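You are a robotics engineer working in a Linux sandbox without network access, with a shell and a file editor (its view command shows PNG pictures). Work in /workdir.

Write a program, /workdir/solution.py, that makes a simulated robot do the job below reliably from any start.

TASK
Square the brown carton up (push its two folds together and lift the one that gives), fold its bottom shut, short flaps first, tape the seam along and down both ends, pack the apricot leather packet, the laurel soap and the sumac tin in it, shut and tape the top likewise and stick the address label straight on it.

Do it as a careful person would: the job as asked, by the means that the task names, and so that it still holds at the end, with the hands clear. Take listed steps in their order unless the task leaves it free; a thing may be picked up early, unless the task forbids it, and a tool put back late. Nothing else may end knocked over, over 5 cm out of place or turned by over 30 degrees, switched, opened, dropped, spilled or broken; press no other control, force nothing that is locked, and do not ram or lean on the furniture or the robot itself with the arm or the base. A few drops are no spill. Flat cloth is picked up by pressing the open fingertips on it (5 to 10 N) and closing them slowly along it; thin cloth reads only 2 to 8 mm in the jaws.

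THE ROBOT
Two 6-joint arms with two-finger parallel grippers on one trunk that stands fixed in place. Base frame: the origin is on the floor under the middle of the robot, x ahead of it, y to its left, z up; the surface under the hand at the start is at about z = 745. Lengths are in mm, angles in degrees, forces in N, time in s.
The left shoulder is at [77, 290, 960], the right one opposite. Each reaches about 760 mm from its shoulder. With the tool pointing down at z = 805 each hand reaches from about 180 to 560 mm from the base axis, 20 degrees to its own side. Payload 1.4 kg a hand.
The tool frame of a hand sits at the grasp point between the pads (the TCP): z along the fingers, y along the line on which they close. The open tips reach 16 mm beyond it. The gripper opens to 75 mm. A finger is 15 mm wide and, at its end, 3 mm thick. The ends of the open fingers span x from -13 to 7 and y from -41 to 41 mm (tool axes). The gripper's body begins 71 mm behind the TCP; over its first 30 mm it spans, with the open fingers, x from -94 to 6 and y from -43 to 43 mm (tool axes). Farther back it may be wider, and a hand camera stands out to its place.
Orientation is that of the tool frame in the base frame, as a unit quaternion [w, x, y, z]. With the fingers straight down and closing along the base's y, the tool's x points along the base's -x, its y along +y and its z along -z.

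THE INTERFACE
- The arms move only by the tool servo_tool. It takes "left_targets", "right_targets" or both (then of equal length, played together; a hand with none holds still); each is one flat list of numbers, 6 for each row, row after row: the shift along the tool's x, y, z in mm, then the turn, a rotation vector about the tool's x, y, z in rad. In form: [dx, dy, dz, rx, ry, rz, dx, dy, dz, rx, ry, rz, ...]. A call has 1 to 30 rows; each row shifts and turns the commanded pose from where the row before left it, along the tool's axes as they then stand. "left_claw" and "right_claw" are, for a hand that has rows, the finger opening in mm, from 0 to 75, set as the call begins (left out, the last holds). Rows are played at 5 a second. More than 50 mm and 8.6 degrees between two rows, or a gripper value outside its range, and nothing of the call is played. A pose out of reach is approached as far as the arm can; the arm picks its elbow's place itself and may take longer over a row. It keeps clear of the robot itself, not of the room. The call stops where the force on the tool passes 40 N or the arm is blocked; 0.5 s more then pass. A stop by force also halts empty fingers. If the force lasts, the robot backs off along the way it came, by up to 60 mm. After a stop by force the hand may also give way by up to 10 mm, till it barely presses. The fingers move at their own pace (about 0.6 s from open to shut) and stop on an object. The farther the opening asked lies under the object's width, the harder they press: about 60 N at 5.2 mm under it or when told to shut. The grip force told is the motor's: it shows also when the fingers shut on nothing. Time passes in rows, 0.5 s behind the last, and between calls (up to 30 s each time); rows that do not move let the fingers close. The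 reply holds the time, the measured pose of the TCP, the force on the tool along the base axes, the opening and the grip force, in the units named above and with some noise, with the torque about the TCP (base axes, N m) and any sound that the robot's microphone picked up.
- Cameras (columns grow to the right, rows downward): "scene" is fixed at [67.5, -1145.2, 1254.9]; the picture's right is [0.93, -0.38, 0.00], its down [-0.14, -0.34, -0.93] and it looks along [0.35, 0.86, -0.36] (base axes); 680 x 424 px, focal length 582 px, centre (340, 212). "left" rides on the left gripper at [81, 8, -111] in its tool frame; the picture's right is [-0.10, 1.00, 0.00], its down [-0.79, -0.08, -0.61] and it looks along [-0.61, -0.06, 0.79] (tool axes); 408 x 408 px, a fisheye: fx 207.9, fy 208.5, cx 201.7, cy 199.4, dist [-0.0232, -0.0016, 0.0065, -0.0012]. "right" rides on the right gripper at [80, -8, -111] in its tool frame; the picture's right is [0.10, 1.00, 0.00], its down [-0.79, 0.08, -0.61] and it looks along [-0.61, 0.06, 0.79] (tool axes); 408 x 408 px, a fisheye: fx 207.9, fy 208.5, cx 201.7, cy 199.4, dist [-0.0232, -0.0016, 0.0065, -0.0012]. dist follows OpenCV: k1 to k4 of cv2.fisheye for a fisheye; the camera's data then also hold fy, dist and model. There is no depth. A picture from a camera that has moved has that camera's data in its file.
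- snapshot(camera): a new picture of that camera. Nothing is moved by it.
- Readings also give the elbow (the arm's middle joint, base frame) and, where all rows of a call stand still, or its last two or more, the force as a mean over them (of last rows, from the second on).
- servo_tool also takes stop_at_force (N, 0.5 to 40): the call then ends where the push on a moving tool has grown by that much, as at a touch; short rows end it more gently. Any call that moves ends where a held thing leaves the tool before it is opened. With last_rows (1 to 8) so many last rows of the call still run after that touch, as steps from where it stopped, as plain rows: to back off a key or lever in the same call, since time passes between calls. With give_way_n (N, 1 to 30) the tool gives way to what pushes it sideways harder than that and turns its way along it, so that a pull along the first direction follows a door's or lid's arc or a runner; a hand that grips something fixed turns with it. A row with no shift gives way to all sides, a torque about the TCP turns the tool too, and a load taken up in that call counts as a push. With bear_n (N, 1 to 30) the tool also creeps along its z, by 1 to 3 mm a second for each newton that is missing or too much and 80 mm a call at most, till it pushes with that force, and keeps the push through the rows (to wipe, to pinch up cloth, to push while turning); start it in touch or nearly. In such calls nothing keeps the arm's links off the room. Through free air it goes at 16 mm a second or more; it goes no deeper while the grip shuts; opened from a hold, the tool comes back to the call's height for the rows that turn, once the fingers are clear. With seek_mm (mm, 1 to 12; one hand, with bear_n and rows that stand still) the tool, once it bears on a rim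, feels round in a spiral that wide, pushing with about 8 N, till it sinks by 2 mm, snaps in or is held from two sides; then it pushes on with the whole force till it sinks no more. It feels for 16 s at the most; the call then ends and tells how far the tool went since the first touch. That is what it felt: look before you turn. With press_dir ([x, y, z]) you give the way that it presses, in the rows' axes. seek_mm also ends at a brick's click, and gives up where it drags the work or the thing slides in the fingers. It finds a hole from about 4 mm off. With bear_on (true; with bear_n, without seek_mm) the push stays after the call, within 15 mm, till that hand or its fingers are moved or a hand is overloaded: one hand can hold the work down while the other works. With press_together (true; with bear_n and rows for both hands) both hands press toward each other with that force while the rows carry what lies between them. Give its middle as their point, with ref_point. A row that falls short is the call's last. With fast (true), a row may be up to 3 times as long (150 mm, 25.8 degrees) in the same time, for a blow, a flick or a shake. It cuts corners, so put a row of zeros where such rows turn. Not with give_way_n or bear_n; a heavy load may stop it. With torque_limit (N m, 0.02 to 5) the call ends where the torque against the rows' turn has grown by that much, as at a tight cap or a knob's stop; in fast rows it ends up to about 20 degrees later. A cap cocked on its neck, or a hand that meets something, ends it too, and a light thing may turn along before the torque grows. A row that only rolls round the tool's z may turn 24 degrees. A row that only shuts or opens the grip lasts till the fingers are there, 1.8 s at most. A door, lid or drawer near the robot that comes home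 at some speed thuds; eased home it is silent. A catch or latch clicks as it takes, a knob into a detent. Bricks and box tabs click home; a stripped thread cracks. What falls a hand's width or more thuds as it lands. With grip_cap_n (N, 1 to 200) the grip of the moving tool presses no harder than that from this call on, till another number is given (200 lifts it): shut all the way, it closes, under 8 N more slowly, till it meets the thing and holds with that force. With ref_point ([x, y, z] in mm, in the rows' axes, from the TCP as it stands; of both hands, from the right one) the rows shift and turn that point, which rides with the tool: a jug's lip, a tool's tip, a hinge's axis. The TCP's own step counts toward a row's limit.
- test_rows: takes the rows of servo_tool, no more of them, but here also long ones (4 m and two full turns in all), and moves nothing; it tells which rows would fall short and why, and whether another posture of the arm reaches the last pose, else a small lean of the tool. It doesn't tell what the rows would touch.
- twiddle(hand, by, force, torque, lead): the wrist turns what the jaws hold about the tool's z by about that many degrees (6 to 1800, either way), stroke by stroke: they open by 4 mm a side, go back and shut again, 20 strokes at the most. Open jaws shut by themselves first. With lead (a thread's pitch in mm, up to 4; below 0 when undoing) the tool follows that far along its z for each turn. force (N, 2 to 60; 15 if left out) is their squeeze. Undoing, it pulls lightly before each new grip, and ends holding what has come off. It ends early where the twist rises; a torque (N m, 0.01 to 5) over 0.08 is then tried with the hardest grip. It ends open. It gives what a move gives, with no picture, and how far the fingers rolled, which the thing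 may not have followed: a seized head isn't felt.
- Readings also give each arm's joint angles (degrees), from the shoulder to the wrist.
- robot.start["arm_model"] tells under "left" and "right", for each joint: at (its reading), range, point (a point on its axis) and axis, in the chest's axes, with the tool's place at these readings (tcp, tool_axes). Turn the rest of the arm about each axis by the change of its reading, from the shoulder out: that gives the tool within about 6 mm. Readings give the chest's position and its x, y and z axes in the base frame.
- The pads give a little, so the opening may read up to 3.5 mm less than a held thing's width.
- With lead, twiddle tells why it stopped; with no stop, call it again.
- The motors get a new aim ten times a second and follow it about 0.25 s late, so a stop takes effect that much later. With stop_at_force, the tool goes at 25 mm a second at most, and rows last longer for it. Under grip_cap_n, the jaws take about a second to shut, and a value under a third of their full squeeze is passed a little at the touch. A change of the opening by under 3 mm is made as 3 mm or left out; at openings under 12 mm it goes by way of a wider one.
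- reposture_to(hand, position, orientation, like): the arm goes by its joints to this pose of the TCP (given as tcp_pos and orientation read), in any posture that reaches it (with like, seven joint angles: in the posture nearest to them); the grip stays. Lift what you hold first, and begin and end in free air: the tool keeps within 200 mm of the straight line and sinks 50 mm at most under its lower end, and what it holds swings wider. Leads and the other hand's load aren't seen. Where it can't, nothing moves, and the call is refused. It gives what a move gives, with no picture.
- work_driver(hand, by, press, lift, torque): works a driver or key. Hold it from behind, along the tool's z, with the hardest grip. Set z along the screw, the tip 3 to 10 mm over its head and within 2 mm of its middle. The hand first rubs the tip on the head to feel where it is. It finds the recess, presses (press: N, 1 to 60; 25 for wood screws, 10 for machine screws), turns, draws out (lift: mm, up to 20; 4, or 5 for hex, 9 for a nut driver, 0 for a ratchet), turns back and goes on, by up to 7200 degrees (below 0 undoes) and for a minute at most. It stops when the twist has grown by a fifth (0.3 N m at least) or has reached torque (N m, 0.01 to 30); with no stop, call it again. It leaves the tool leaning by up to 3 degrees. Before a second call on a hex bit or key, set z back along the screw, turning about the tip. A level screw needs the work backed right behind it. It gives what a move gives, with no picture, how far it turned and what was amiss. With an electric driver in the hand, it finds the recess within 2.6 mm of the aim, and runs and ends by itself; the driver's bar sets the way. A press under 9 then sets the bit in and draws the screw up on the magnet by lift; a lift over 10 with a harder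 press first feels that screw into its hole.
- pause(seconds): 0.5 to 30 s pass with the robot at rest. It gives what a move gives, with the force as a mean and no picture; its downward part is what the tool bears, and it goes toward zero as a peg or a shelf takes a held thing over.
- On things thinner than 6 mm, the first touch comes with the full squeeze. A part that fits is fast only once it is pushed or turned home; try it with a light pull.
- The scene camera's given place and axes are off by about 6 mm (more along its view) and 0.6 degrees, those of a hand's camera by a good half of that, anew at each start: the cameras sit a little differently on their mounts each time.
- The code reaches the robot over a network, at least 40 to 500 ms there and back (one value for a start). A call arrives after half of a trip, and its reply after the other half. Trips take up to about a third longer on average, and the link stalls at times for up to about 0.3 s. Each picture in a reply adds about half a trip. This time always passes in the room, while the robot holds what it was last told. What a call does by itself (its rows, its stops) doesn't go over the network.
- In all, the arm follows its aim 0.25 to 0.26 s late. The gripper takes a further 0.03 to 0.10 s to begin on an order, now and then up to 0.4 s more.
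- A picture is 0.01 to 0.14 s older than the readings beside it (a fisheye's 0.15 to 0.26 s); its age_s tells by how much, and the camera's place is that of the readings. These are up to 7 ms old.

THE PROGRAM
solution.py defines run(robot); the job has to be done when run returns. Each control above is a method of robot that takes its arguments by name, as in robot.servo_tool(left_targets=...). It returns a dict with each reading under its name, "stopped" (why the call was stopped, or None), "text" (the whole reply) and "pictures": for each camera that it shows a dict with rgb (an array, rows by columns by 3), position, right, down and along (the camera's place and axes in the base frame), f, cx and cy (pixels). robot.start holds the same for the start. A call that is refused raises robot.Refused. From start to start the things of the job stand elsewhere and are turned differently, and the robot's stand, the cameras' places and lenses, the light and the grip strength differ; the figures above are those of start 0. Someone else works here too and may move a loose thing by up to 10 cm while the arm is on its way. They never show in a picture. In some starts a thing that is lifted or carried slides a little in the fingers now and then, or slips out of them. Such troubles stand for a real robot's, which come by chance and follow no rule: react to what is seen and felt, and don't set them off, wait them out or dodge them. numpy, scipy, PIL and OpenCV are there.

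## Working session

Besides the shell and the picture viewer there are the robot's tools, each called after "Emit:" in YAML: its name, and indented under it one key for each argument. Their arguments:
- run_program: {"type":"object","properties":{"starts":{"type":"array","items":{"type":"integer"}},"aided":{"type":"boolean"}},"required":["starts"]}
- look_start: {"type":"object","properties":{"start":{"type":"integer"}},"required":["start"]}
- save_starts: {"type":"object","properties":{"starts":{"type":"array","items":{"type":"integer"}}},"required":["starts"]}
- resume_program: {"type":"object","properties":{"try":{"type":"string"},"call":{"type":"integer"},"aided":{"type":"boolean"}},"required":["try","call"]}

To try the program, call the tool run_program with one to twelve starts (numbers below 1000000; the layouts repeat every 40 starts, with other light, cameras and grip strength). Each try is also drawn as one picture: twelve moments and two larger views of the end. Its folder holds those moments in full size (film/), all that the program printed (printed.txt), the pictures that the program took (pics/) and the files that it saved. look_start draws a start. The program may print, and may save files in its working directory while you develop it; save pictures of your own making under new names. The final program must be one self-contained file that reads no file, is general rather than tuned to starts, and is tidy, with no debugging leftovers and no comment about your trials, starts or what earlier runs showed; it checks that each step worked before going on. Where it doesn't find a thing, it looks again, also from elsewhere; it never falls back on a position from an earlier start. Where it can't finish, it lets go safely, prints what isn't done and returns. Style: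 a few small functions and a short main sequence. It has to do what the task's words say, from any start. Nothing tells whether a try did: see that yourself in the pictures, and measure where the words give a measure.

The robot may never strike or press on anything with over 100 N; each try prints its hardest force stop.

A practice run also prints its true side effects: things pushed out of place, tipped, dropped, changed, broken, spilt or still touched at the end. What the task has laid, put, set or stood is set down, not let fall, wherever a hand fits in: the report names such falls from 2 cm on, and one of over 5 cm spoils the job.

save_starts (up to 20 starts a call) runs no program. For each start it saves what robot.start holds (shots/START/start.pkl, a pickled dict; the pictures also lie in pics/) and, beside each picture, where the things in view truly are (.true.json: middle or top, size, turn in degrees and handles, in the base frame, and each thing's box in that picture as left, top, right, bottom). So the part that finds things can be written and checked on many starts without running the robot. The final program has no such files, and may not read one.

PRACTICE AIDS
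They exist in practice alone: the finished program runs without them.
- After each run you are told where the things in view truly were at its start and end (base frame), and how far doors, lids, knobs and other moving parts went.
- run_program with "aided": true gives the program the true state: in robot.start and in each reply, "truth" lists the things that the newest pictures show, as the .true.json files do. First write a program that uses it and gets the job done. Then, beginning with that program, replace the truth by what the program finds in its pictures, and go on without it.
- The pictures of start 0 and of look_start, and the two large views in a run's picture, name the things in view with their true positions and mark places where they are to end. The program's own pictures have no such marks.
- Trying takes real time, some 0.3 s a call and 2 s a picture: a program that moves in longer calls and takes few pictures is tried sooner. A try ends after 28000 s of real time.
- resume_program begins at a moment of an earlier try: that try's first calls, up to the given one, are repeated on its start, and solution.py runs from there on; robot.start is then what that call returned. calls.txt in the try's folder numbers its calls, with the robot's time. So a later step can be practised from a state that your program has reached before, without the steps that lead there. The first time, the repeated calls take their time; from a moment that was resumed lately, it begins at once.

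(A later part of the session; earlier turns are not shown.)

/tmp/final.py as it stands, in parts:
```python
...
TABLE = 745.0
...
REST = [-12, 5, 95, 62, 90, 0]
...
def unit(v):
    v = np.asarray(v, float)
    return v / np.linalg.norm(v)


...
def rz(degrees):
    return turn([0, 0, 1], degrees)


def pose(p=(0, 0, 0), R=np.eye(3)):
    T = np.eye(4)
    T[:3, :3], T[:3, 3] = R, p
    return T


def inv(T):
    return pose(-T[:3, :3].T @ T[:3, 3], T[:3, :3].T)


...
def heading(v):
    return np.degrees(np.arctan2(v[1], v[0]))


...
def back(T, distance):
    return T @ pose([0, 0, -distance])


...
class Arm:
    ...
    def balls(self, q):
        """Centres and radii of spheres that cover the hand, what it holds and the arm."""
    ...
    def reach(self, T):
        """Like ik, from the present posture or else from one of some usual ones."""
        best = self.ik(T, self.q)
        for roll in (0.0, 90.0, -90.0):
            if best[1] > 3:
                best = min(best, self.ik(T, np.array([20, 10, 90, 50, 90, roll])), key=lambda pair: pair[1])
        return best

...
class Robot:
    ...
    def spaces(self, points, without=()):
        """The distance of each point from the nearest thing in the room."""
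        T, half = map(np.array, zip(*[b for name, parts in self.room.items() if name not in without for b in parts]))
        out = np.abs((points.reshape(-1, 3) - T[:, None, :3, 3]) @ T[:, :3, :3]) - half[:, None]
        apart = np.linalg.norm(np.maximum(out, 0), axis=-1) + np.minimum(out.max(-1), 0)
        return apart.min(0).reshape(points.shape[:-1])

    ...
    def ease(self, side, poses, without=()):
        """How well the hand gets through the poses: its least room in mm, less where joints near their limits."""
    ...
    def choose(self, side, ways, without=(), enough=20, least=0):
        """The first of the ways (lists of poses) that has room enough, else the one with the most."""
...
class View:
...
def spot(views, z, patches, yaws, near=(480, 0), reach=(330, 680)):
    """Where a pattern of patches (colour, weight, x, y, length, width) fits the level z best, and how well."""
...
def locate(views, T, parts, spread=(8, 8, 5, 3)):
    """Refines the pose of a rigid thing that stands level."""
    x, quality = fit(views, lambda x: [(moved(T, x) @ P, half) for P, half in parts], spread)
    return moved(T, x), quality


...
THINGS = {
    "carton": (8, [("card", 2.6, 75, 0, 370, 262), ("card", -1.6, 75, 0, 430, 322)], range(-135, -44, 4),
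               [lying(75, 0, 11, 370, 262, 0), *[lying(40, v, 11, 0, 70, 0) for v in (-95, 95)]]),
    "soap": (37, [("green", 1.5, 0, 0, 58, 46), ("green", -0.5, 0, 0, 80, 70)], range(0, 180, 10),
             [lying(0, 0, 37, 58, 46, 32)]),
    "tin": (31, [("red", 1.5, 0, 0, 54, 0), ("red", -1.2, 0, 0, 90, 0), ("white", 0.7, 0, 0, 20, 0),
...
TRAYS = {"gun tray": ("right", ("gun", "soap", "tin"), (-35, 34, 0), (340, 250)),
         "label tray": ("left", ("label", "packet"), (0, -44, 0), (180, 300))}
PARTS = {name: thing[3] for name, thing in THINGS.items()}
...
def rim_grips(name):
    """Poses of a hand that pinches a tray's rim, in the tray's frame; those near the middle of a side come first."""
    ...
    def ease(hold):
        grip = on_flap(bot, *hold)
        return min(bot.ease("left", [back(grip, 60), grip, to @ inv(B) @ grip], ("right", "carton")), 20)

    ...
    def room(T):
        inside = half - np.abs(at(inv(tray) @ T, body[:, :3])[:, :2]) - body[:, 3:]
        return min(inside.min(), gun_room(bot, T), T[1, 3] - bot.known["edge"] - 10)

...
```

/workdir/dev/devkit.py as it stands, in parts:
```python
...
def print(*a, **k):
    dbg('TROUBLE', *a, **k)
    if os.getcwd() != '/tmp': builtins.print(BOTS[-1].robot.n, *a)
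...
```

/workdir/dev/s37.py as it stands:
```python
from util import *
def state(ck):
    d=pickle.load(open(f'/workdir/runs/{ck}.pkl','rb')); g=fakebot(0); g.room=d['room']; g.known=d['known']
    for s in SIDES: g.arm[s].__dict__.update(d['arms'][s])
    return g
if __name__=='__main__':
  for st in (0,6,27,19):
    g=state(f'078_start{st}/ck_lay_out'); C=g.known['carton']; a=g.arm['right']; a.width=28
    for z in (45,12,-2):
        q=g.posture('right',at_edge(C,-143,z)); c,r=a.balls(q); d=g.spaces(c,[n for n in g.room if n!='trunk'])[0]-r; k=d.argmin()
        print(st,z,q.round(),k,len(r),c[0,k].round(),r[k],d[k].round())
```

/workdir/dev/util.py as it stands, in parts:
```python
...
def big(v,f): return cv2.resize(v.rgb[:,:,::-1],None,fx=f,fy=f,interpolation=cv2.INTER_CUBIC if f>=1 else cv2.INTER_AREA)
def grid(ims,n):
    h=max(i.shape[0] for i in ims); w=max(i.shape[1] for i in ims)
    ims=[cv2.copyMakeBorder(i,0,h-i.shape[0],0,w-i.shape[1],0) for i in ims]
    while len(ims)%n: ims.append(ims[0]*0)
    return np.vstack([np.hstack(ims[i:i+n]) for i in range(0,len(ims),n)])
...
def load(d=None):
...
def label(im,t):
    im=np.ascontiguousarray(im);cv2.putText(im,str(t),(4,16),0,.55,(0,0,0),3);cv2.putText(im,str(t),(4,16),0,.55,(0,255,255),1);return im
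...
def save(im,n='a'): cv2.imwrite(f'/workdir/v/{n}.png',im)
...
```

```bash
cd /workdir; cat src/c_vision.py | sed -n 95,191p; cat src/d_survey.py; grep -n "soap\| tin" runs/090_start128/dev.txt | cut -c1-200 | head -20
```

```text
    moves = ((uv[1:] - uv[0]) * across).sum(-1).T * 10
    step = np.maximum(np.linalg.norm(moves * spread, axis=1) / 7, 0.4)[:, None]
    if not seen.any():
        return np.zeros((0, 41)), moves
    line = uv[0, :, None] + (step * np.arange(-21, 22))[..., None] * across[:, None]
    logs = np.log(view.rgb.astype(np.float32) + 25)
    cut = sum(cv2.remap(logs, (line + k * along[:, None]).astype(np.float32), None, cv2.INTER_LINEAR)
              for k in (-2, -1, 0, 1, 2)) / 5
    change = cut[:, 2:] - cut[:, :-2]
    strength = np.linalg.norm(change - 0.5 * change.mean(-1, keepdims=True), axis=-1)
    return strength / (strength.max(1, keepdims=True) + 0.025), moves / step


def fit(views, model, spread):
    """The numbers, from zero within about their spread, that lay the model on the pictures' edges, and how well."""
    rng, spread = np.random.default_rng(0), np.array(spread, float)
    x = np.zeros(len(spread))
    for scale in (1, 0.5, 0.22, 0.1, 0.04):
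        parts = model(x)
        points = np.array([outline(model(x + d))[0] for d in np.vstack([0 * x, 0.1 * np.eye(len(x))])])
        ways = outline(parts)[1]
        profiles, moves = map(np.vstack, zip(*[edge_profiles(v, parts, points, ways, scale * spread) for v in views]))
        if len(profiles) < 8:
            return x, 0.0
        pick = rng.permutation(len(profiles))[:900]
        profiles, moves, rows = profiles[pick], moves[pick], np.arange(len(pick))
        mean, cover = 0 * x, np.diag((1.3 * scale * spread) ** 2)
        for _ in range(10):
            tries = rng.multivariate_normal(mean, cover, 500)
            where = np.clip(20 + tries @ moves.T, 0, 39.99)
            cell, part = where.astype(int), where % 1
            score = (profiles[rows, cell] * (1 - part) + profiles[rows, cell + 1] * part).mean(1)
            best = np.argsort(0.004 * (((x + tries) / spread) ** 2).sum(1) - score)[:40]
            mean, cover = tries[best].mean(0), 0.8 * np.cov(tries[best].T) + 0.2 * cover
        x = x + mean
    return x, score[best].mean()


def moved(T, x):
    """T shifted by x[0], x[1] and x[3] along the base's axes and turned by x[2] about the vertical."""
    return pose(T[:3, 3] + [x[0], x[1], x[3]], rz(x[2]) @ T[:3, :3])


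def locate(views, T, parts, spread=(8, 8, 5, 3)):
    """Refines the pose of a rigid thing that stands level."""
    x, quality = fit(views, lambda x: [(moved(T, x) @ P, half) for P, half in parts], spread)
    return moved(T, x), quality


def search(views, T, parts, more=()):
    """Like locate, for a thing that may stand a hand's width from where it is expected, or near some more poses."""
    ring = [shifted(T, rz(angle) @ [far, 0, 0]) for far, step in ((0, 360), (55, 60), (105, 36))
            for angle in range(0, 360, step)]
    return max((locate(views, T, parts, (22, 22, 9, 2)) for T in [*ring, *more]), key=lambda pair: pair[1])


def lying(x, y, top, *size):
    """A block or a disc (diameter, height) with its top at this height."""
    return block(pose([x, y, top - size[-1] / 2]), *size)


# Each thing has its origin on the table: the level and pattern to spot it by, the turns to try, and its parts.
THINGS = {
    "carton": (8, [("card", 2.6, 75, 0, 370, 262), ("card", -1.6, 75, 0, 430, 322)], range(-135, -44, 4),
               [lying(75, 0, 11, 370, 262, 0), *[lying(40, v, 11, 0, 70, 0) for v in (-95, 95)]]),
    "soap": (37, [("green", 1.5, 0, 0, 58, 46), ("green", -0.5, 0, 0, 80, 70)], range(0, 180, 10),
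             [lying(0, 0, 37, 58, 46, 32)]),
    "tin": (31, [("red", 1.5, 0, 0, 54, 0), ("red", -1.2, 0, 0, 90, 0), ("white", 0.7, 0, 0, 20, 0),
                 ("white", -0.7, 0, 0, 90, 0)], [0], [lying(0, 0, 31, 54, 26)]),
    "packet": (25, [("orange", 1.8, 0, 0, 110, 50), ("orange", -1.5, 0, 0, 140, 80), ("white", 0.6, 0, 0, 44, 22),
                    ("white", -0.6, 0, 0, 140, 80)], range(0, 180, 6), [lying(0, 0, 25, 110, 50, 20)]),
    "label": (80, [("white", 1, 0, 0, 62, 100), ("white", -0.6, 0, 0, 110, 150), ("black", 0.7, 0, 37, 120, 110)],
              range(0, 360, 6), [lying(0, 0, 80, 62, 100, 0), lying(0, 37, 79.5, 120, 110, 75)]),
    "gun": (50, [("red", 0.7, 0, 0, 70, 0), ("orange", 0.6, 0, 0, 104, 0), ("red", 0.5, -122, -27.5, 125, 24)],
            range(0, 360, 5), [lying(0, 0, 59, 72, 2), lying(0, 0, 59, 104, 50), lying(103, -59, 60, 23, 50),
                               lying(-123, -27.5, 49, 125, 22, 34)]),
}
STAND = [("white", 1, 25, 0, 50, 340), ("white", -1, -25, 0, 50, 340)]
# For each tray: the hand on its side, the things on it, its middle in the frame of the first of them, and its size.
TRAYS = {"gun tray": ("right", ("gun", "soap", "tin"), (-35, 34, 0), (340, 250)),
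         "label tray": ("left", ("label", "packet"), (0, -44, 0), (180, 300))}
PARTS = {name: thing[3] for name, thing in THINGS.items()}
PARTS.update({name: [lying(0, 0, 12, *tray[3], 12)] for name, tray in TRAYS.items()})


def find(views, name, **where):
    """Where a thing is, and how sure the colours and the edges are of it."""
    z, patches, yaws, parts = THINGS[name]
    score, T = spot(views, TABLE + z, patches, yaws, **where)
    turns = (0, 180) if name == "label" else (0,)
    T, quality = max((locate(views, T @ pose(R=rz(about)), parts) for about in turns), key=lambda pair: pair[1])
    return T, score, quality


def learn_tint(arm, views):
    plan = plan_view([v for v in views if v.arm is arm], pose(TABLE * UP), range(260, 620, 10), range(-300, 400, 10))
    arm.tint = arm.tint + np.median(plan.reshape(-1, 3), axis=0)


# ---------------------------------------------------------------- looking

ITEMS = ("packet", "soap", "tin")
SURVEY = [[0, 9, 99, 72, 90, 0], [2, 33, 68, 78, 90, 80], [10, 23, 91, 58, 125, 32], [5, 0, 112, 26, 135, 80],
          [20, -3, 117, 14, 105, 11], [-8, 12, 104, 44, 90, -20], [38, 22, 88, 58, 97, 38], [36, 14, 96, 52, 80, -55],
          [25, 8, 98, 42, 50, -80], [10, 22, 84, 73, 90, -95], [14, 3, 119, 46, 52, -12], [30, 30, 72, 66, 112, -20]]


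def note(bot, name, T):
    """Remembers where a thing lies on the table and keeps the arms off it."""
    bot.known[name] = T = pose([*T[:2, 3], TABLE], T[:3, :3])
    parts = [block(P, *(2 * half[[0, 0, 1]] if len(half) == 2 else 2 * half)) for P, half in PARTS[name]]
    if name == "gun":
        parts.append(block(pose([65, -25, 34], rz(-40)), 100, 40, 52))
    bot.room[name] = [(T @ P, half) for P, half in parts]
    return T


def peek(bot, side, target, distance=270, rolls=(0, 40, -40, 80, -80)):
    """Takes a picture of a place from as steeply above as the hand can get."""
    def ways():
        inward = (0, -45, 45) if side == "left" else (0, 45, -45)
        for aside, far, tilt, roll in itertools.product(inward, (1, 1.25, 1.5), (0, 15, 30, 45), rolls):
            R = hand(bot.arm[side].bearing(target) + aside, tilt, roll)
            yield [pose(target - R @ (far * distance * unit([-0.26, 0, 0.96]) + [81, 0, -111]), R)]

    bot.go(side, bot.choose(side, ways(), enough=30, least=15)[0], hold=2)
    return bot.look(side)


def look_round(bot, target):
    """Takes two pictures of a place with each hand."""
    views = []
    for side in SIDES:
        if bot.apart(side, bot.arm[side].q)[0] < 120:
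            bot.go(other(side), REST)
        views += [peek(bot, side, target, 330, rolls) for rolls in ((70, 50), (-70, -50))]
    return views


def see(bot, side, name):
    """Finds a thing where it was last seen, or else from farther off and round about that place."""
    last, parts = bot.known[name], PARTS[name]
    aim = last[:3, 3] + [max((outline(parts)[0] @ last[0, :3]).max() - 110, 0), 0, 0]
    for far, by in ((260, (0, 0, 0)), (340, (-70, 0, 0)), (340, (0, 150, 0)), (340, (0, -150, 0))):
        try:
            views = [peek(bot, side, aim + by, far, rolls) for rolls in ((40, 20, 0), (-40, -20, 0))]
        except Trouble:
            continue
        T, score, quality = find(views, name, near=last[:2, 3], reach=(far, far))
        if gap(last, T)[0] < 15:
            T, quality = max((T, quality), locate(views, last, parts), key=lambda pair: pair[1])
        dbg(name, T[:3, 3], heading(T[:3, 0]).round(), round(score, 2), round(quality, 2))
        if score > 0.75 and quality > 0.45:
            return note(bot, name, T)
    raise Trouble(f"the {name} is not to be seen")


def survey(bot):
    """Looks over the table from many postures, calibrates the arms on these views and finds the things."""
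    views, aside = [], np.array([-6, 0, 0, 0, 0, 8]) * bot.tries
    for k in range(len(SURVEY)):
        bot.swing(left=SURVEY[k - 4] + aside, right=SURVEY[k] + aside, hold=2)
        views += [bot.look(side) for side in SIDES]
    if calibrate(list(bot.arm.values()), views) < 300:
        raise Trouble("the cameras' pictures do not agree")
    for arm in bot.arm.values():
        learn_tint(arm, views)
    found = {name: find(views, name) for name in THINGS}
    dbg({name: np.round(f[1:], 2).tolist() for name, f in found.items()})
    for name, (_, score, quality) in found.items():
        if score < 0.4 or quality < 0.38 - 0.04 * bot.tries:
            raise Trouble(f"the {name} is not to be seen")
    level = np.median([T[2, 3] for T, _, _ in found.values()])
    for arm in bot.arm.values():
        arm.lift(TABLE - level)
    for view in views:
        view.place()
    for name, (T, _, _) in found.items():
        note(bot, name, T)
    survey_room(bot, views)


def survey_room(bot, views):
    """Notes the trays, the stand with the instructions, and from the table's corner the wall and the counter."""
    for name, (_, things, middle, _) in TRAYS.items():
        note(bot, name, locate(views, bot.known[things[0]] @ pose(middle), PARTS[name], (5, 5, 2, 3))[0])
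    stand = spot(views, TABLE + 15, STAND, range(-36, 37, 6), near=(690, 0), reach=(170, 450))[1]
    bot.room["stand"] = [block(stand @ pose([0, 0, 0], ry(12)) @ pose([70, 0, 150]), 160, 440, 330)]
    xs, ys = np.arange(100, 700, 4), np.arange(-900, 1000, 4)
    wood = colours(plan_view(views, pose(TABLE * UP), xs, ys))["wood"]
    edge = bot.known["edge"] = ys[np.convolve(wood[xs > 330].mean(0), np.ones(1090 // 4), "valid").argmax()]
    front = xs[np.cumsum(0.4 - wood[:, abs(ys - edge - 220) < 200].mean(1)).argmax()]
    bot.room["wall"] = [block(pose([400, edge + 1090 + 145, 1000]), 1600, 200, 1200),
                        block(pose([front - 400, edge - 95 - 400, 870 - 400]), 800, 800, 800)]
    dbg("edge", edge, front)
1:{'carton': [1.33, 0.46], 'soap': [1.15, 0.58], 'tin': [1.13, 0.54], 'packet': [1.17, 0.59], 'label': [1.15, 0.54], 'gun': [1.16, 0.48]}
5:      soap[ 475 -489  766]y117t0 B178 Bb0 Bt0 C[397   2 747]y-77t0 Fb0 Ft0 L2 Lb0 Lt0 R2 Rt-0 acket[429 305 760]y84t0 c tin[ 383 -529  763]y113t0 label[291 319 825]y84t0
17:      soap[ 547 -462  767]y87t2 c tin[ 393 -528  763]y113t0 e gun[ 382 -393  826]y-3t20
21:      soap[ 558 -463  766]y87t0 c tin[ 405 -529  763]y113t0 e gun[ 383 -396  779]y-1t0
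123:      soap[ 560 -464  766]y87t0 Bt0 C[ 394 -162  876]y11t90 Ft1 c tin[ 407 -529  763]y113t0
145:soap [ 577.1 -464.1  741.3] -1.0 1.06 0.47
146:soap [ 577.2 -464.2  740.2] -2.0 1.15 0.44
148:      soap[ 559 -465  766]y89t0 Lb90 acket[ 441 -108  762]y14t0 aflet[ 746 -110  878]y-98t0 e gun[ 385 -388  779]y-2t0
150:      soap[ 558 -467  766]y90t0 Rb90 Rt-1 c tin[ 406 -530  763]y112t0
151:TROUBLE the soap is no longer between the fingers
152:soap inside 0.05 [  1.1 -51.9 -57.8]
153:soap [ 641.5 -188.7  738.5] -3.0 0.05 0.47
154:soap [ 617.  -179.6  746.3] 82.0 0.06 0.38
155:soap [ 678.4 -281.9  743.3] 60.0 0.04 0.38
156:soap [ 597.6 -188.8  739.7] 63.0 0.07 0.35
157:TROUBLE pack: the soap is not to be seen
```

```bash
cd /workdir/dev; sed -n 6,22p ../runs/090_start128/dev.txt | cut -c1-200; cat > s42.py <<'EOF'
from util import *
V,arms,log=load('090_start128')
S=[v for v in V if 458<v.n<474]
print([(v.n,v.name) for v in S])
H=[v for v in S if v.arm]
for vs in (H[:2],H[2:3]):
  T0=pose([577,-464,745])
  score,T=spot(vs,TABLE+37,THINGS['soap'][1],THINGS['soap'][2],near=(577,-464),reach=(100,100)); print(score,T[:3,3],heading(T[:3,0]))
  for a in (0,45,90,135):
    T2,q=locate(vs,T@pose(R=rz(a)),PARTS['soap']); print(a,T2[:3,3],heading(T2[:3,0]).round(),round(q,3))
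ims=[label(big(v,1.2),v.n) for v in H]+[label(cv2.resize(v.rgb[170:370,250:500,::-1],None,fx=2,fy=2),v.n) for v in S if not v.arm]
save(grid(ims,4))
EOF
python3 s42.py
```

```text
roomy [425.4  48.3] -75.0 20 now -69
checkpoint 1_make_room at call 42
42  l [ 380.  369. 1003.] e[-0.  1.  3.] a0 P[ 0.3 -0.1 -1.1] w0 r [ 380. -368. 1001.] e[ 0. -0.  0.] a1 P[-0.5  0.2  1.3] w0
     Rb-0 e gun[ 367 -395  779]y-157t0 eeder[259 322 787]y84t0
gun [ 343.6 -415.   752.7] -157.0 1.34 0.62
grip [-77.  -27.5  28. ] [ 1. -0.  0.] 40.42690473762316
54 turned l [ 380.  369. 1004.] e[-0.  1.  3.] a0 P[ 0.3 -0.1 -1.1] w0 r [ 297. -524.  833.] e[ 1.  1. -1.] a0 P[ 0.  -0.5 -0.3] w22
     e gun[ 313 -380  834]y-81t1
gun [ 333.8 -416.   753.6] -79.0 1.45 0.61
grip [-99.8 -27.5  27.6] [-1.  -0.   0.2] 30.624384279463158
71 turned l [ 380.  369. 1004.] e[-0.  1.  3.] a0 P[ 0.3 -0.1 -1.4] w0 r [ 525. -439.  833.] e[-6. -7. -1.] a2 P[ 3.   0.1 -2.1] w22
      soap[ 547 -462  767]y87t2 c tin[ 393 -528  763]y113t0 e gun[ 382 -393  826]y-3t20
gun [ 425.2 -382.5  749.8] -1.0 1.37 0.55
checkpoint 2_rack_gun at call 80
80  l [ 380.  369. 1004.] e[-0.  1.  3.] a0 P[ 0.4 -0.1 -1.6] w0 r [ 441. -384.  885.] e[-0. -0. -0.] a1 P[ 0.3  0.1 -0.8] w50
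      soap[ 558 -463  766]y87t0 c tin[ 405 -529  763]y113t0 e gun[ 383 -396  779]y-1t0
flat [396.3   7.9] -76.0 1.24 0.54
[(460, 'right'), (462, 'right'), (465, 'right'), (472, 'scene')]
1.0438608 [ 557. -464.  745.] 0.0
0 [ 577.4 -464.1  741.1] -0.0 0.469
45 [ 572.6 -467.3  744.6] 48.0 0.362
90 [ 571.4 -458.3  740.8] 88.0 0.583
135 [ 553.3 -456.3  745.5] 133.0 0.306
1.1445477 [ 557. -464.  745.] 0.0
0 [ 556.1 -466.3  746.1] 12.0 0.47
45 [ 573.6 -461.   745.6] 51.0 0.32
90 [ 572.5 -475.9  737.4] 86.0 0.511
135 [ 547.8 -456.8  746.2] 140.0 0.294
```

View /workdir/v/a.png

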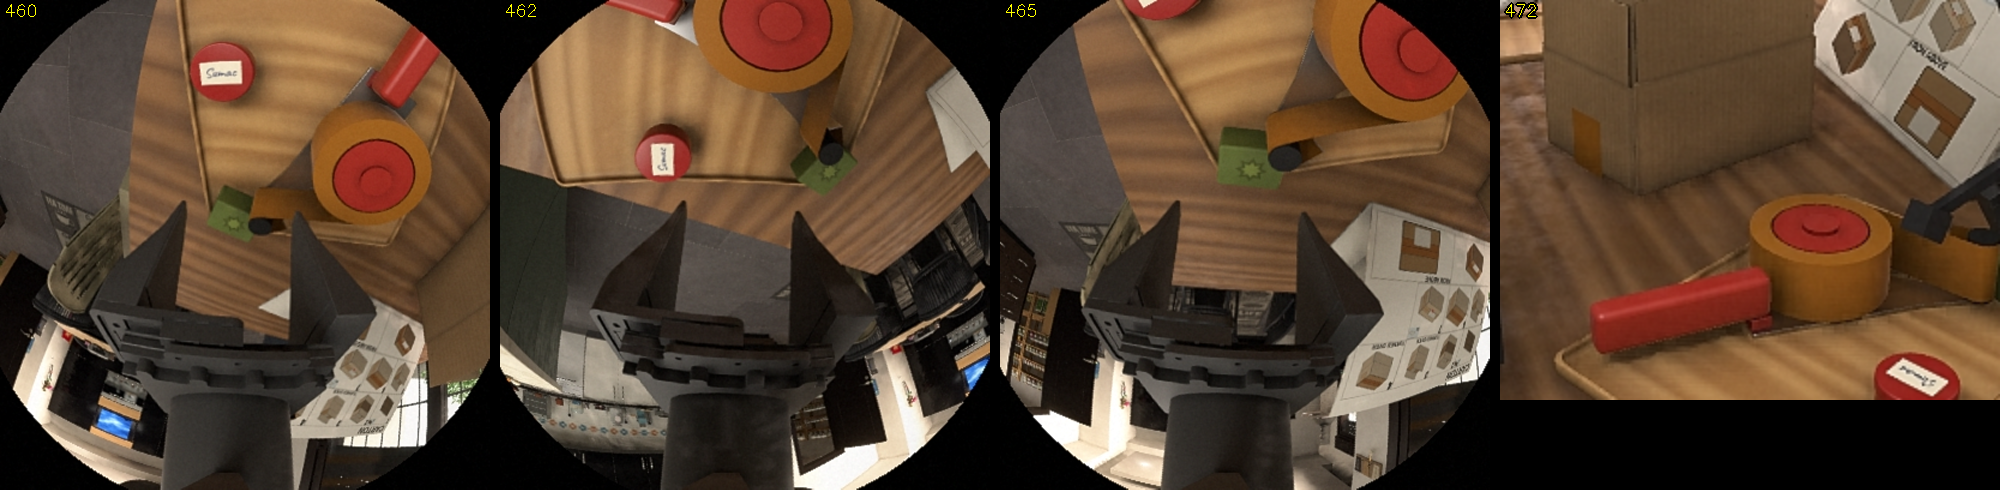

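```bash
cd /workdir/runs; for d in 08[5-9]_start* 090_start*; do awk -v d=$d '/^grip \[/{g=$0; sub(/\] [0-9.-]+$/,"]",g); want=1} want&&/e gun\[/{match($0,/e gun\[[^]]*\]y[-0-9]*t[0-9]*/); s=substr($0,RSTART,RLENGTH); sub(/.*\]y/,"y",s); printf "%s %s %s\n", d, g, s; want=0}' $d/dev.txt; done | awk '{$1=$1};1' | cut -c1-100
```

```text
085_start41 grip [ 0.9 0.2 -0.3] y-1t0
085_start51 grip [ 0.3 0.9 -0.3] y178t3
085_start73 grip [ 0.3 0.9 -0.3] y-6t0
085_start78 grip [-0.6 -0.1 -0.8] y-2t0
085_start79 grip [-0.6 -0.1 -0.8] y1t0
086_start115 grip [ 0.7 0.7 -0.3] y-79t1
086_start117 grip [ 0.6 0.7 -0.3] y-2t0
086_start48 grip [ 0.9 -0. -0.4] y-81t4
086_start89 grip [ 0.6 0.7 -0.3] y-79t0
087_start129 grip [-77. -27.5 28. ] [ 1. -0. 0.] y-79t2
087_start129 grip [-86.9 -27.5 25.4] [-0.9 -0. 0.5] y1t2
087_start129 grip [-86.9 -27.5 25.4] [-0.9 0. 0.5] y-79t1
087_start129 grip [-77. -27.5 28. ] [ 1. -0. 0.] y180t2
087_start131 grip [-77. -27.5 28. ] [ 1. -0. 0.] y-79t2
087_start131 grip [-86.9 -27.5 25.4] [-0.9 0. 0.5] y1t1
087_start131 grip [-86.9 -27.5 25.4] [-0.9 0. 0.5] y-79t1
087_start131 grip [-77. -27.5 28. ] [ 1. -0. 0.] y-179t2
087_start141 grip [-77. -27.5 28. ] [ 1. -0. 0.] y-79t2
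087_start141 grip [-92.4 -27.5 26.7] [-0.9 0. 0.3] y1t1
087_start141 grip [-86.9 -27.5 25.4] [-0.9 0. 0.5] y-80t1
087_start141 grip [-77. -27.5 28. ] [ 1. -0. 0.] y-180t2
087_start146 grip [-0.9 0.2 -0.4] y-8t0
087_start155 grip [-77. -27.5 28. ] [ 1. -0. 0.] y-79t1
087_start155 grip [-86.9 -27.5 25.4] [-0.9 0. 0.5] y1t0
087_start155 grip [-86.9 -27.5 25.4] [-0.9 0. 0.5] y-80t1
087_start155 grip [-77. -27.5 28. ] [ 1. -0. -0.] y-179t2
087_start157 grip [-77. -27.5 28. ] [ 1. -0. 0.] y-81t1
087_start157 grip [-92.4 -27.5 26.7] [-0.9 0. 0.3] y-1t6
087_start157 grip [-86.9 -27.5 25.4] [-0.9 0. 0.5] y-80t1
087_start157 grip [-77. -27.5 28. ] [ 1. -0. 0.] y-82t0
087_start157 grip [-77. -27.5 28. ] [ 1. -0. 0.] y179t1
087_start17 grip [ 0.7 0.7 -0.3] y-4t0
087_start24 grip [ 0.7 0.7 -0.3] y0t0
087_start80 grip [-0.9 0.2 -0.4] y12t0
087_start88 grip [-77. -27.5 28. ] [ 1. -0. 0.] y-81t1
087_start88 grip [-99.8 -27.5 27.6] [-1. -0. 0.2] y-1t2
087_start88 grip [-92.4 -27.5 26.7] [-0.9 -0. 0.3] y-80t1
087_start88 grip [-77. -27.5 28. ] [ 1. -0. 0.] y-158t1
087_start92 grip [-0.8 0.4 -0.4] y5t0
088_start195 grip [-77. -27.5 28. ] [ 1. -0. 0.] y-79t2
088_start195 grip [-86.9 -27.5 25.4] [-0.9 -0. 0.5] y1t1
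088_start195 grip [-86.9 -27.5 25.4] [-0.9 0. 0.5] y-79t1
088_start195 grip [-77. -27.5 28. ] [ 1. -0. 0.] y-178t2
089_start159 grip [-0.6 -0.1 -0.8] y2t0
089_start181 grip [-77. -27.5 28. ] [ 1. -0. 0.] y-80t2
089_start181 grip [-86.9 -27.5 25.4] [-0.9 -0. 0.5] y0t10
089_start181 grip [-99.8 -27.5 27.6] [-1. -0. 0.2] y-69t1
089_start235 grip [-77. -27.5 28. ] [ 1. -0. 0.] y-78t1
089_start235 grip [-86.9 -27.5 25.4] [-0.9 0. 0.5] y2t0
089_start235 grip [-86.9 -27.5 25.4] [-0.9 0. 0.5] y-79t1
089_start235 grip [-77. -27.5 28. ] [ 1. -0. 0.] y-179t2
089_start65 grip [ 0.7 -0. -0.7] y-7t0
089_start69 grip [ 0.8 -0. -0.6] y-8t0
089_start70 grip [ 0.3 0.9 -0.3] y6t0
089_start72 grip [ 0.9 0.4 -0.3] y7t0
089_start74 grip [ 0. 1. -0.3] y8t0
090_start105 grip [ 0.7 -0. -0.7] y-6t0
090_start113 grip [ 0.3 0.9 -0.3] y1t0
090_start120 grip [-0.9 0.2 -0.4] y12t0
090_start121 grip [ 0.9 0.2 -0.3] y-2t0
090_start128 grip [-77. -27.5 28. ] [ 1. -0. 0.] y-81t1
090_start128 grip [-99.8 -27.5 27.6] [-1. -0. 0.2] y-3t20
090_start128 grip [-99.8 -27.5 27.6] [-1. -0. 0.2] y-81t0
090_start128 grip [-77. -27.5 28. ] [ 1. -0. 0.] y-157t4
090_start132 grip [-0.8 0.4 -0.4] y4t0
090_start169 grip [-77. -27.5 28. ] [ 1. -0. 0.] y-79t2
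090_start169 grip [-86.9 -27.5 25.4] [-0.9 0. 0.5] y1t2
090_start169 grip [-92.4 -27.5 26.7] [-0.9 0. 0.3] y-79t1
090_start169 grip [-77. -27.5 28. ] [ 1. -0. 0.] y178t2
090_start171 grip [-77. -27.5 28. ] [ 1. -0. 0.] y-80t2
090_start171 grip [-86.9 -27.5 25.4] [-0.9 -0. 0.5] y-68t3
090_start171 grip [-86.9 -27.5 25.4] [-0.9 0. 0.5] y0t2
090_start171 grip [-92.4 -27.5 26.7] [-0.9 -0. 0.3] y-80t1
090_start171 grip [-77. -27.5 28. ] [ 1. -0. 0.] y178t2
090_start186 grip [-0.9 0.2 -0.4] y-8t0
090_start197 grip [-77. -27.5 28. ] [ 1. -0. 0.] y-81t1
090_start197 grip [-92.4 -27.5 26.7] [-0.9 0. 0.3] y-1t0
090_start197 grip [-92.4 -27.5 26.7] [-0.9 0. 0.3] y-81t1
090_start197 grip [-77. -27.5 28. ] [ 1. -0. -0.] y178t1
090_start221 grip [-77. -27.5 28. ] [ 1. -0. 0.] y-79t1
090_start221 grip [-92.4 -27.5 26.7] [-0.9 -0. 0.3] y1t0
090_start221 grip [-92.4 -27.5 26.7] [-0.9 -0. 0.3] y-79t1
090_start221 grip [-77. -27.5 28. ] [ 1. -0. 0.] y179t2
090_start86 grip [ 0.7 0.7 -0.3] y0t0
```

```bash
cd /workdir/runs; sed -n 1,40p 090_start221/dev.txt | cut -c1-190 | grep -v "^ *soap\|^  *B"; awk '/checkpoint 19_/,0' 090_start221/dev.txt | cut -c1-170 | head -34
```

```text
{'carton': [1.34, 0.47], 'soap': [1.17, 0.56], 'tin': [1.19, 0.52], 'packet': [0.59, 0.52], 'label': [0.97, 0.51], 'gun': [1.43, 0.5]}
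edge -372 240
checkpoint 0_survey at call 36
36  l [372.  79. 953.] e[0. 0. 0.] a0 P[ 0.2 -0.1 -0.2] w75 r [ 445. -170.  974.] e[0. 0. 0.] a0 P[ 0.5 -0.1 -0.3] w75
rim [-22.  122.   19.2] [-0.6  0.  -0.8]
51 rim l [ 379.  368. 1006.] e[-1.  1.  3.] a0 P[ 0.3 -0.1 -1. ] w0 r [ 441. -328.  768.] e[ 1. -2.  4.] a0 P[ 2.6  0.1 -6.8] w4
54 slid l [ 379.  368. 1006.] e[-1.  1.  3.] a0 P[ 0.3 -0.1 -1. ] w0 r [ 462. -443.  767.] e[ 4. -4.  3.] a1 P[ 0.5 -2.7 -1.6] w4
56 slid l [ 379.  369. 1006.] e[-1.  1.  3.] a0 P[ 0.3 -0.1 -1. ] w0 r [ 462. -444.  768.] e[  7. -10.   7.] a3 P[ 1.  -2.  -3.2] w4
gun tray [ 444.8 -316.8  739.9] 179.0 0.65
rim [-87.    3.2  21. ] [-0.  -0.4 -0.9]
TROUBLE make_room: the label tray's rim is not between the fingers
['make_room', 'bring_tray', 'drag_tray']
71 trouble l [596. 460. 772.] e[-1. -0.  6.] a0 P[ 1.1  0.3 -5. ] w0 r [ 379. -370. 1003.] e[-1. -2. -0.] a0 P[ 0.3  0.4 -0.5] w20
gun tray [ 445.  -318.9  740.1] 179.0 0.68
label tray [587.  546.9 743.6] 101.0 0.53
rim [-87.    3.2  21. ] [-0.  -0.4 -0.9]
TROUBLE make_room: the label tray's rim is not between the fingers
['make_room', 'bring_tray', 'drag_tray']
100 trouble l [599. 461. 772.] e[-2.  0.  6.] a1 P[ 1.1  0.2 -5.9] w0 r [ 379. -368. 1003.] e[-1.  0. -1.] a0 P[-0.1  0.1  0.6] w0
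     C[485 212 747]y-115t0
gun tray [ 444.8 -318.6  740.2] 179.0 0.67
label tray [590.2 547.9 742.8] 101.0 0.52
rim [-87.    3.2  21. ] [-0.  -0.4 -0.9]
127 rim l [608. 463. 765.] e[ 5.  1. -1.] a1 P[-1.3 -0.4 -3.5] w4 r [ 379. -368. 1004.] e[-1.  0.  1.] a0 P[ 0.4 -0.1 -0.9] w0
130 slid l [458. 455. 767.] e[19. -4.  2.] a6 P[-8.4 -0.3  6.8] w4 r [ 379. -368. 1004.] e[-1.  0.  1.] a0 P[ 0.4 -0.1 -0.8] w0
     acket[548 549 760]y94t0 eeder[377 536 787]y94t0 label[410 538 825]y94t0
132 slid l [444. 458. 768.] e[25. -4.  2.] a8 P[-8.9 -0.4  7.6] w5 r [ 379. -368. 1004.] e[-1.  0.  1.] a0 P[ 0.4 -0.1 -0.8] w0
     acket[531 553 760]y96t0 eeder[361 536 787]y96t0 label[394 540 825]y96t0
label tray [431.3 549.  743.4] 95.0 0.6
checkpoint 1_make_room at call 140
140  l [388. 517. 941.] e[ 0. -0.  5.] a1 P[ 0.4  0.5 -2. ] w21 r [ 378. -368. 1004.] e[-1.  0.  1.] a0 P[ 0.4 -0.  -0.8] w0
     acket[529 556 760]y96t0 eeder[359 539 787]y96t0 label[392 542 825]y96t0
gun [ 410.3 -282.7  751. ] 179.0 1.32 0.57
grip [-77.  -27.5  28. ] [ 1. -0.  0.] 76.6203479754638
153 turned l [ 378.  365. 1002.] e[-2. -3. -1.] a0 P[-0.2  0.4  1.3] w21 r [ 324. -390.  835.] e[-1. -1.  1.] a0 P[0.  1.  0.6] w22
     e gun[ 363 -241  832]y-79t1
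checkpoint 19_return_gun at call 947
947  l [ 377.  110. 1051.] e[-0. -0. -1.] a1 P[ 0.6 -0.1 -1.3] w10 r [ 498. -291.  888.] e[1. 0. 3.] a0 P[ 0.1  0.3 -2. ] w50
     e gun[ 461 -269  779]y179t0
gun tray [ 440.1 -311.3  740.4] 177.0 0.69
rim [ -30. -122.   21.] [ 0.  0. -1.]
959 rim l [ 379.  368. 1003.] e[-1.  0. -0.] a0 P[ 0.2  0.1 -0.1] w10 r [ 474. -191.  766.] e[-3. -0. -0.] a1 P[ 0.3  0.  -3.5] w5
     e gun[ 461 -270  779]y179t0
962 slid l [ 379.  368. 1003.] e[-1.  0. -0.] a0 P[ 0.2  0.1 -0.2] w10 r [482. -89. 766.] e[-2. -3.  0.] a2 P[ 0.2  3.8 -0.2] w5
     e gun[ 470 -177  779]y-173t0
964 slid l [ 379.  368. 1003.] e[-1.  0. -0.] a0 P[ 0.2  0.1 -0.2] w10 r [483. -86. 766.] e[-3. -3.  0.] a2 P[ 0.3  4.  -0.3] w5
     e gun[ 470 -173  779]y-174t0
gun tray [ 441.5 -203.8  740.6] 173.0 0.64
label tray [431.7 549.7 746.6] 95.0 0.61
rim [ 87.  -22.   19.2] [-0.  -0.6 -0.8]
TROUBLE return_trays: the label tray's rim is not between the fingers
['return_trays', 'bring_tray', 'drag_tray']
984 trouble l [442. 643. 768.] e[-4.  5.  3.] a1 P[ 2.4  0.3 -6.2] w0 r [ 379. -370. 1002.] e[-1. -2. -1.] a0 P[-0.3  0.5  1.4] w21
     eeder[359 538 787]y95t0
box [0.462]
gun tray [ 440.9 -205.3  741.4] 172.0 0.6
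label tray [432.2 547.5 744. ] 95.0 0.62
rim [ 87.  -22.   19.2] [-0.  -0.6 -0.8]
TROUBLE return_trays: the label tray's rim is not between the fingers
['return_trays', 'bring_tray', 'drag_tray']
1019 trouble l [440. 641. 762.] e[-7.  5. -2.] a2 P[ 2.2 -0.2 -5.5] w0 r [ 379. -369. 1002.] e[-0. -1. -1.] a1 P[-0.1  0.3  0.8] w41
     eeder[360 536 787]y95t0
box [0.477]
gun tray [ 441.9 -203.9  740.8] 173.0 0.62
label tray [433.  545.7 745.3] 94.0 0.61
rim [ 87.  -22.   19.2] [-0.  -0.6 -0.8]
TROUBLE return_trays: the label tray's rim is not between the fingers
['return_trays', 'bring_tray', 'drag_tray']
1054 trouble l [443. 638. 763.] e[-6.  4. -1.] a2 P[ 2.2  0.1 -6.5] w0 r [ 379. -370. 1006.] e[-1. -2.  3.] a1 P[ 1.   0.2 -2.8] w41
     eeder[361 534 787]y94t0
```

```bash
cd /workdir/dev; cat > s42.py <<'EOF'
from s37 import *
def best(bot,name,to,w):
    side, T = TRAYS[name][0], bot.known[name]; way = unit(to[:3, 3] - T[:3, 3])
    for a in bot.arm.values(): a.q=np.array(REST,float)
    bot.arm[side].width=w
    def ways():
        for grip in rim_grips(name):
            lever = np.cross((T @ grip)[:3, 3] - T[:3, 3], way)[2]
            if abs(lever) < 115 and (T @ grip)[1, 3] > bot.known["edge"] + 10:
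                if bot.ease(side, [to @ grip, back(to @ grip, 60)], set(bot.room) - {"trunk", "wall"}) > 10:
                    yield [back(T @ grip, 60), T @ grip]
    try: W=bot.choose(side, ways(), (name, "table"), enough=4, least=-6)
    except Trouble: return '--'
    G=inv(T)@W[1]
    return f"{G[0,3]:.0f},{G[1,3]:.0f},t{np.degrees(np.arccos(-G[2,2])):.0f}:{bot.ease(side,W,(name,'table')):.0f}"
for r in ('090_start221','089_start159','090_start197','090_start169','090_start171','090_start121','090_start120','090_start113','089_start235','090_start132'):
    g=state(r+'/ck_1_make_room'); moves=g.known['moves']
    for name,(home,to) in moves.items():
        a=state(r+'/ck_0_survey'); b=state(r+'/ck_19_return_gun')
        print(r[9:],name[:3],*[best(a,name,to,w) for w in (18,26,34,42)],'|',*[best(b,name,home,w) for w in (18,26,34,42)])
EOF
time python3 s42.py; grep -h "^rim" -A1 ../runs/08[6-9]_start*/dev.txt ../runs/090*/dev.txt | grep -c TROUBLE;  grep -h "^rim"  ../runs/08[6-9]_start*/dev.txt ../runs/090*/dev.txt | wc -l; grep -c "rim is not" ../runs/08[6-9]_start*/printed.txt | grep -v ":0"
```

```text
221 gun -22,122,t40:9 -22,122,t40:8 -22,122,t40:8 -22,122,t40:8 | -30,-122,t0:15 -30,-122,t0:13 -30,-122,t0:11 -30,-122,t0:8
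221 lab -87,3,t22:-2 -87,3,t22:-2 -87,3,t22:-2 -87,3,t22:-2 | 87,-22,t40:-3 87,-22,t40:-3 87,-22,t40:-3 87,-22,t40:-3
159 lab 87,-27,t22:15 87,-27,t22:15 87,-27,t22:15 87,-27,t22:15 | 87,-27,t22:15 87,-27,t22:15 87,-27,t22:15 87,-27,t22:15
197 gun -0,122,t0:5 -0,122,t0:4 -0,122,t0:4 -22,122,t40:8 | -27,-122,t22:7 -27,-122,t22:4 -67,-122,t22:15 -67,-122,t22:12
169 gun 0,122,t0:4 0,122,t0:4 3,122,t22:12 3,122,t22:13 | 0,122,t0:57 0,122,t0:57 0,122,t0:57 0,122,t0:57
171 gun 0,122,t0:5 0,122,t0:4 0,122,t0:4 3,122,t22:9 | 3,-122,t22:4 -30,-122,t0:17 -30,-122,t0:13 -30,-122,t0:10
121 gun -8,-122,t40:4 -33,-122,t22:9 -33,-122,t22:5 -38,-122,t40:7 | 0,122,t0:68 0,122,t0:67 0,122,t0:63 0,122,t0:59
120 gun 0,-122,t0:4 -8,122,t40:7 -8,122,t40:6 -8,122,t40:4 | 0,122,t0:64 0,122,t0:64 0,122,t0:61 0,122,t0:57
113 gun -33,-122,t22:10 -33,-122,t22:7 -33,-122,t22:4 -38,-122,t40:5 | -0,122,t0:27 -0,122,t0:27 -0,122,t0:27 -0,122,t0:25
235 gun -27,-122,t22:5 -22,122,t40:5 -22,122,t40:5 -22,122,t40:5 | -27,-122,t22:8 -27,-122,t22:5 -67,-122,t22:13 -67,-122,t22:10
132 gun -3,-122,t22:5 -33,-122,t22:7 -33,-122,t22:4 -38,-122,t40:5 | 0,122,t0:70 0,122,t0:70 0,122,t0:68 0,122,t0:64
8
89
../runs/087_start141/printed.txt:2
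real	0m14.881s
user	0m14.983s
sys	0m0.046s
```

```bash
cd /workdir/dev; cat > s42.py <<'EOF'
from s37 import *
for ck,k in (('ck_0_survey',1),('ck_19_return_gun',0)):
    name='label tray'; to=state('090_start221/ck_1_make_room').known['moves'][name][k]
    bot=state('090_start221/'+ck); side='left'; T=bot.known[name]; way = unit(to[:3, 3] - T[:3, 3]); arm=bot.arm[side]
    for a in bot.arm.values(): a.q=np.array(REST,float)
    arm.width=30; rows=[]
    print(T[:3,3],heading(T[:3,0]),to[:3,3],heading(to[:3,0]),[ (b[0][:3,3]+[0,-b[1][1],0]) for b in bot.room['wall'][:1]])
    for grip in rim_grips(name):
        lever = np.cross((T @ grip)[:3, 3] - T[:3, 3], way)[2]
        e1=bot.ease(side, [to @ grip, back(to @ grip, 60)], set(bot.room) - {"trunk", "wall"}); e2=bot.ease(side,[back(T @ grip, 60), T @ grip],(name,'table'))
        if e2>-25 and e1>-10:
            q=arm.reach(T@grip)[0]; c,r=arm.balls(q)
            d={n:(bot.spaces(c,set(bot.room)-{n})[0]-r) for n in bot.room if n not in(name,'table')}; n=min(d,key=lambda n:d[n].min())
            rows.append((round(e2),round(e1),round(lever),grip[:2,3].round().tolist(),(T@grip)[:3,2].round(1).tolist(),n,int(d[n].argmin()),round(d[n].min()),q.round().tolist()))
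    for r in sorted(rows,reverse=True)[:9]: print(*r)
V,arms,log=load('090_start221')
S=[v for v in V if v.arm is None and v.n in (71,127,984,1019,1054)]
save(grid([label(cv2.resize(v.rgb[100:260,90:330,::-1],None,fx=2.5,fy=2.5,interpolation=cv2.INTER_CUBIC),v.n) for v in S]+[label(v.rgb[:400,:,::-1],v.n) for v in V if v.arm and 970<v.n<984][-1:],3))
EOF
time python3 s42.py
```

```text
[584.  545.8 745. ] 100.91306564012604 [425.7 545.8 745. ] 100.91306564012604 [array([ 400.,  763., 1000.])]
-2 113 -86 [-87.0, 3.0] [0.4, 0.1, -0.9] label 7 -3 [-17.0, 69.0, 48.0, 41.0, 88.0, -5.0]
-3 118 -74 [-87.0, -62.0] [0.6, 0.1, -0.8] label 0 -3 [-17.0, 69.0, 54.0, 17.0, 86.0, -4.0]
-5 105 -81 [-87.0, -22.0] [0.6, 0.1, -0.8] label 7 -5 [-17.0, 59.0, 74.0, 7.0, 86.0, -5.0]
-7 75 90 [87.0, -22.0] [0.6, 0.1, -0.8] label 6 -7 [-35.0, 72.0, 47.0, 23.0, 75.0, -19.0]
-12 11 -106 [-87.0, 108.0] [0.4, 0.1, -0.9] label 22 -12 [-18.0, 44.0, 96.0, 18.0, 87.0, -7.0]
-13 70 -105 [-87.0, 105.0] [0.0, 0.0, -1.0] label 22 -13 [-17.0, 66.0, 54.0, 60.0, 90.0, -6.0]
-13 45 -99 [-87.0, 73.0] [0.4, 0.1, -0.9] label 22 -13 [-18.0, 51.0, 83.0, 24.0, 87.0, -6.0]
-14 84 -92 [-87.0, 33.0] [0.4, 0.1, -0.9] label 22 -14 [-17.0, 60.0, 66.0, 32.0, 88.0, -6.0]
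-14 71 79 [87.0, 33.0] [0.4, 0.1, -0.9] label 16 -14 [-35.0, 78.0, 29.0, 53.0, 81.0, -23.0]
[431.3 549.  745. ] 94.92081371327095 [584.  545.8 745. ] 100.91306564012604 [array([ 400.,  763., 1000.])]
-3 70 -89 [87.0, -22.0] [0.6, 0.1, -0.8] label 6 -3 [-47.0, 49.0, 93.0, 6.0, 65.0, -34.0]
-4 77 87 [-87.0, 3.0] [0.4, 0.0, -0.9] label 7 -4 [-24.0, 37.0, 110.0, 12.0, 83.0, -18.0]
-8 92 84 [-87.0, -22.0] [0.6, 0.1, -0.8] label 0 -8 [-26.0, 35.0, 123.0, -16.0, 77.0, -16.0]
-8 76 80 [-87.0, -62.0] [0.6, 0.1, -0.8] label 0 -8 [-24.0, 40.0, 113.0, -11.0, 78.0, -15.0]
-10 104 -74 [87.0, 113.0] [0.6, 0.1, -0.8] label 16 -10 [-61.0, 36.0, 119.0, 1.0, 58.0, -49.0]
-10 91 -75 [87.0, 108.0] [0.4, 0.0, -0.9] label 16 -10 [-54.0, 39.0, 104.0, 22.0, 74.0, -47.0]
-10 86 -79 [87.0, 73.0] [0.4, 0.0, -0.9] label 16 -10 [-51.0, 43.0, 97.0, 24.0, 74.0, -43.0]
-10 45 -83 [87.0, 33.0] [0.4, 0.0, -0.9] label 16 -10 [-47.0, 48.0, 87.0, 28.0, 75.0, -40.0]
-12 99 -78 [87.0, 78.0] [0.6, 0.1, -0.8] label 6 -12 [-57.0, 38.0, 113.0, 1.0, 60.0, -44.0]
real	0m4.049s
user	0m4.118s
sys	0m0.100s
```

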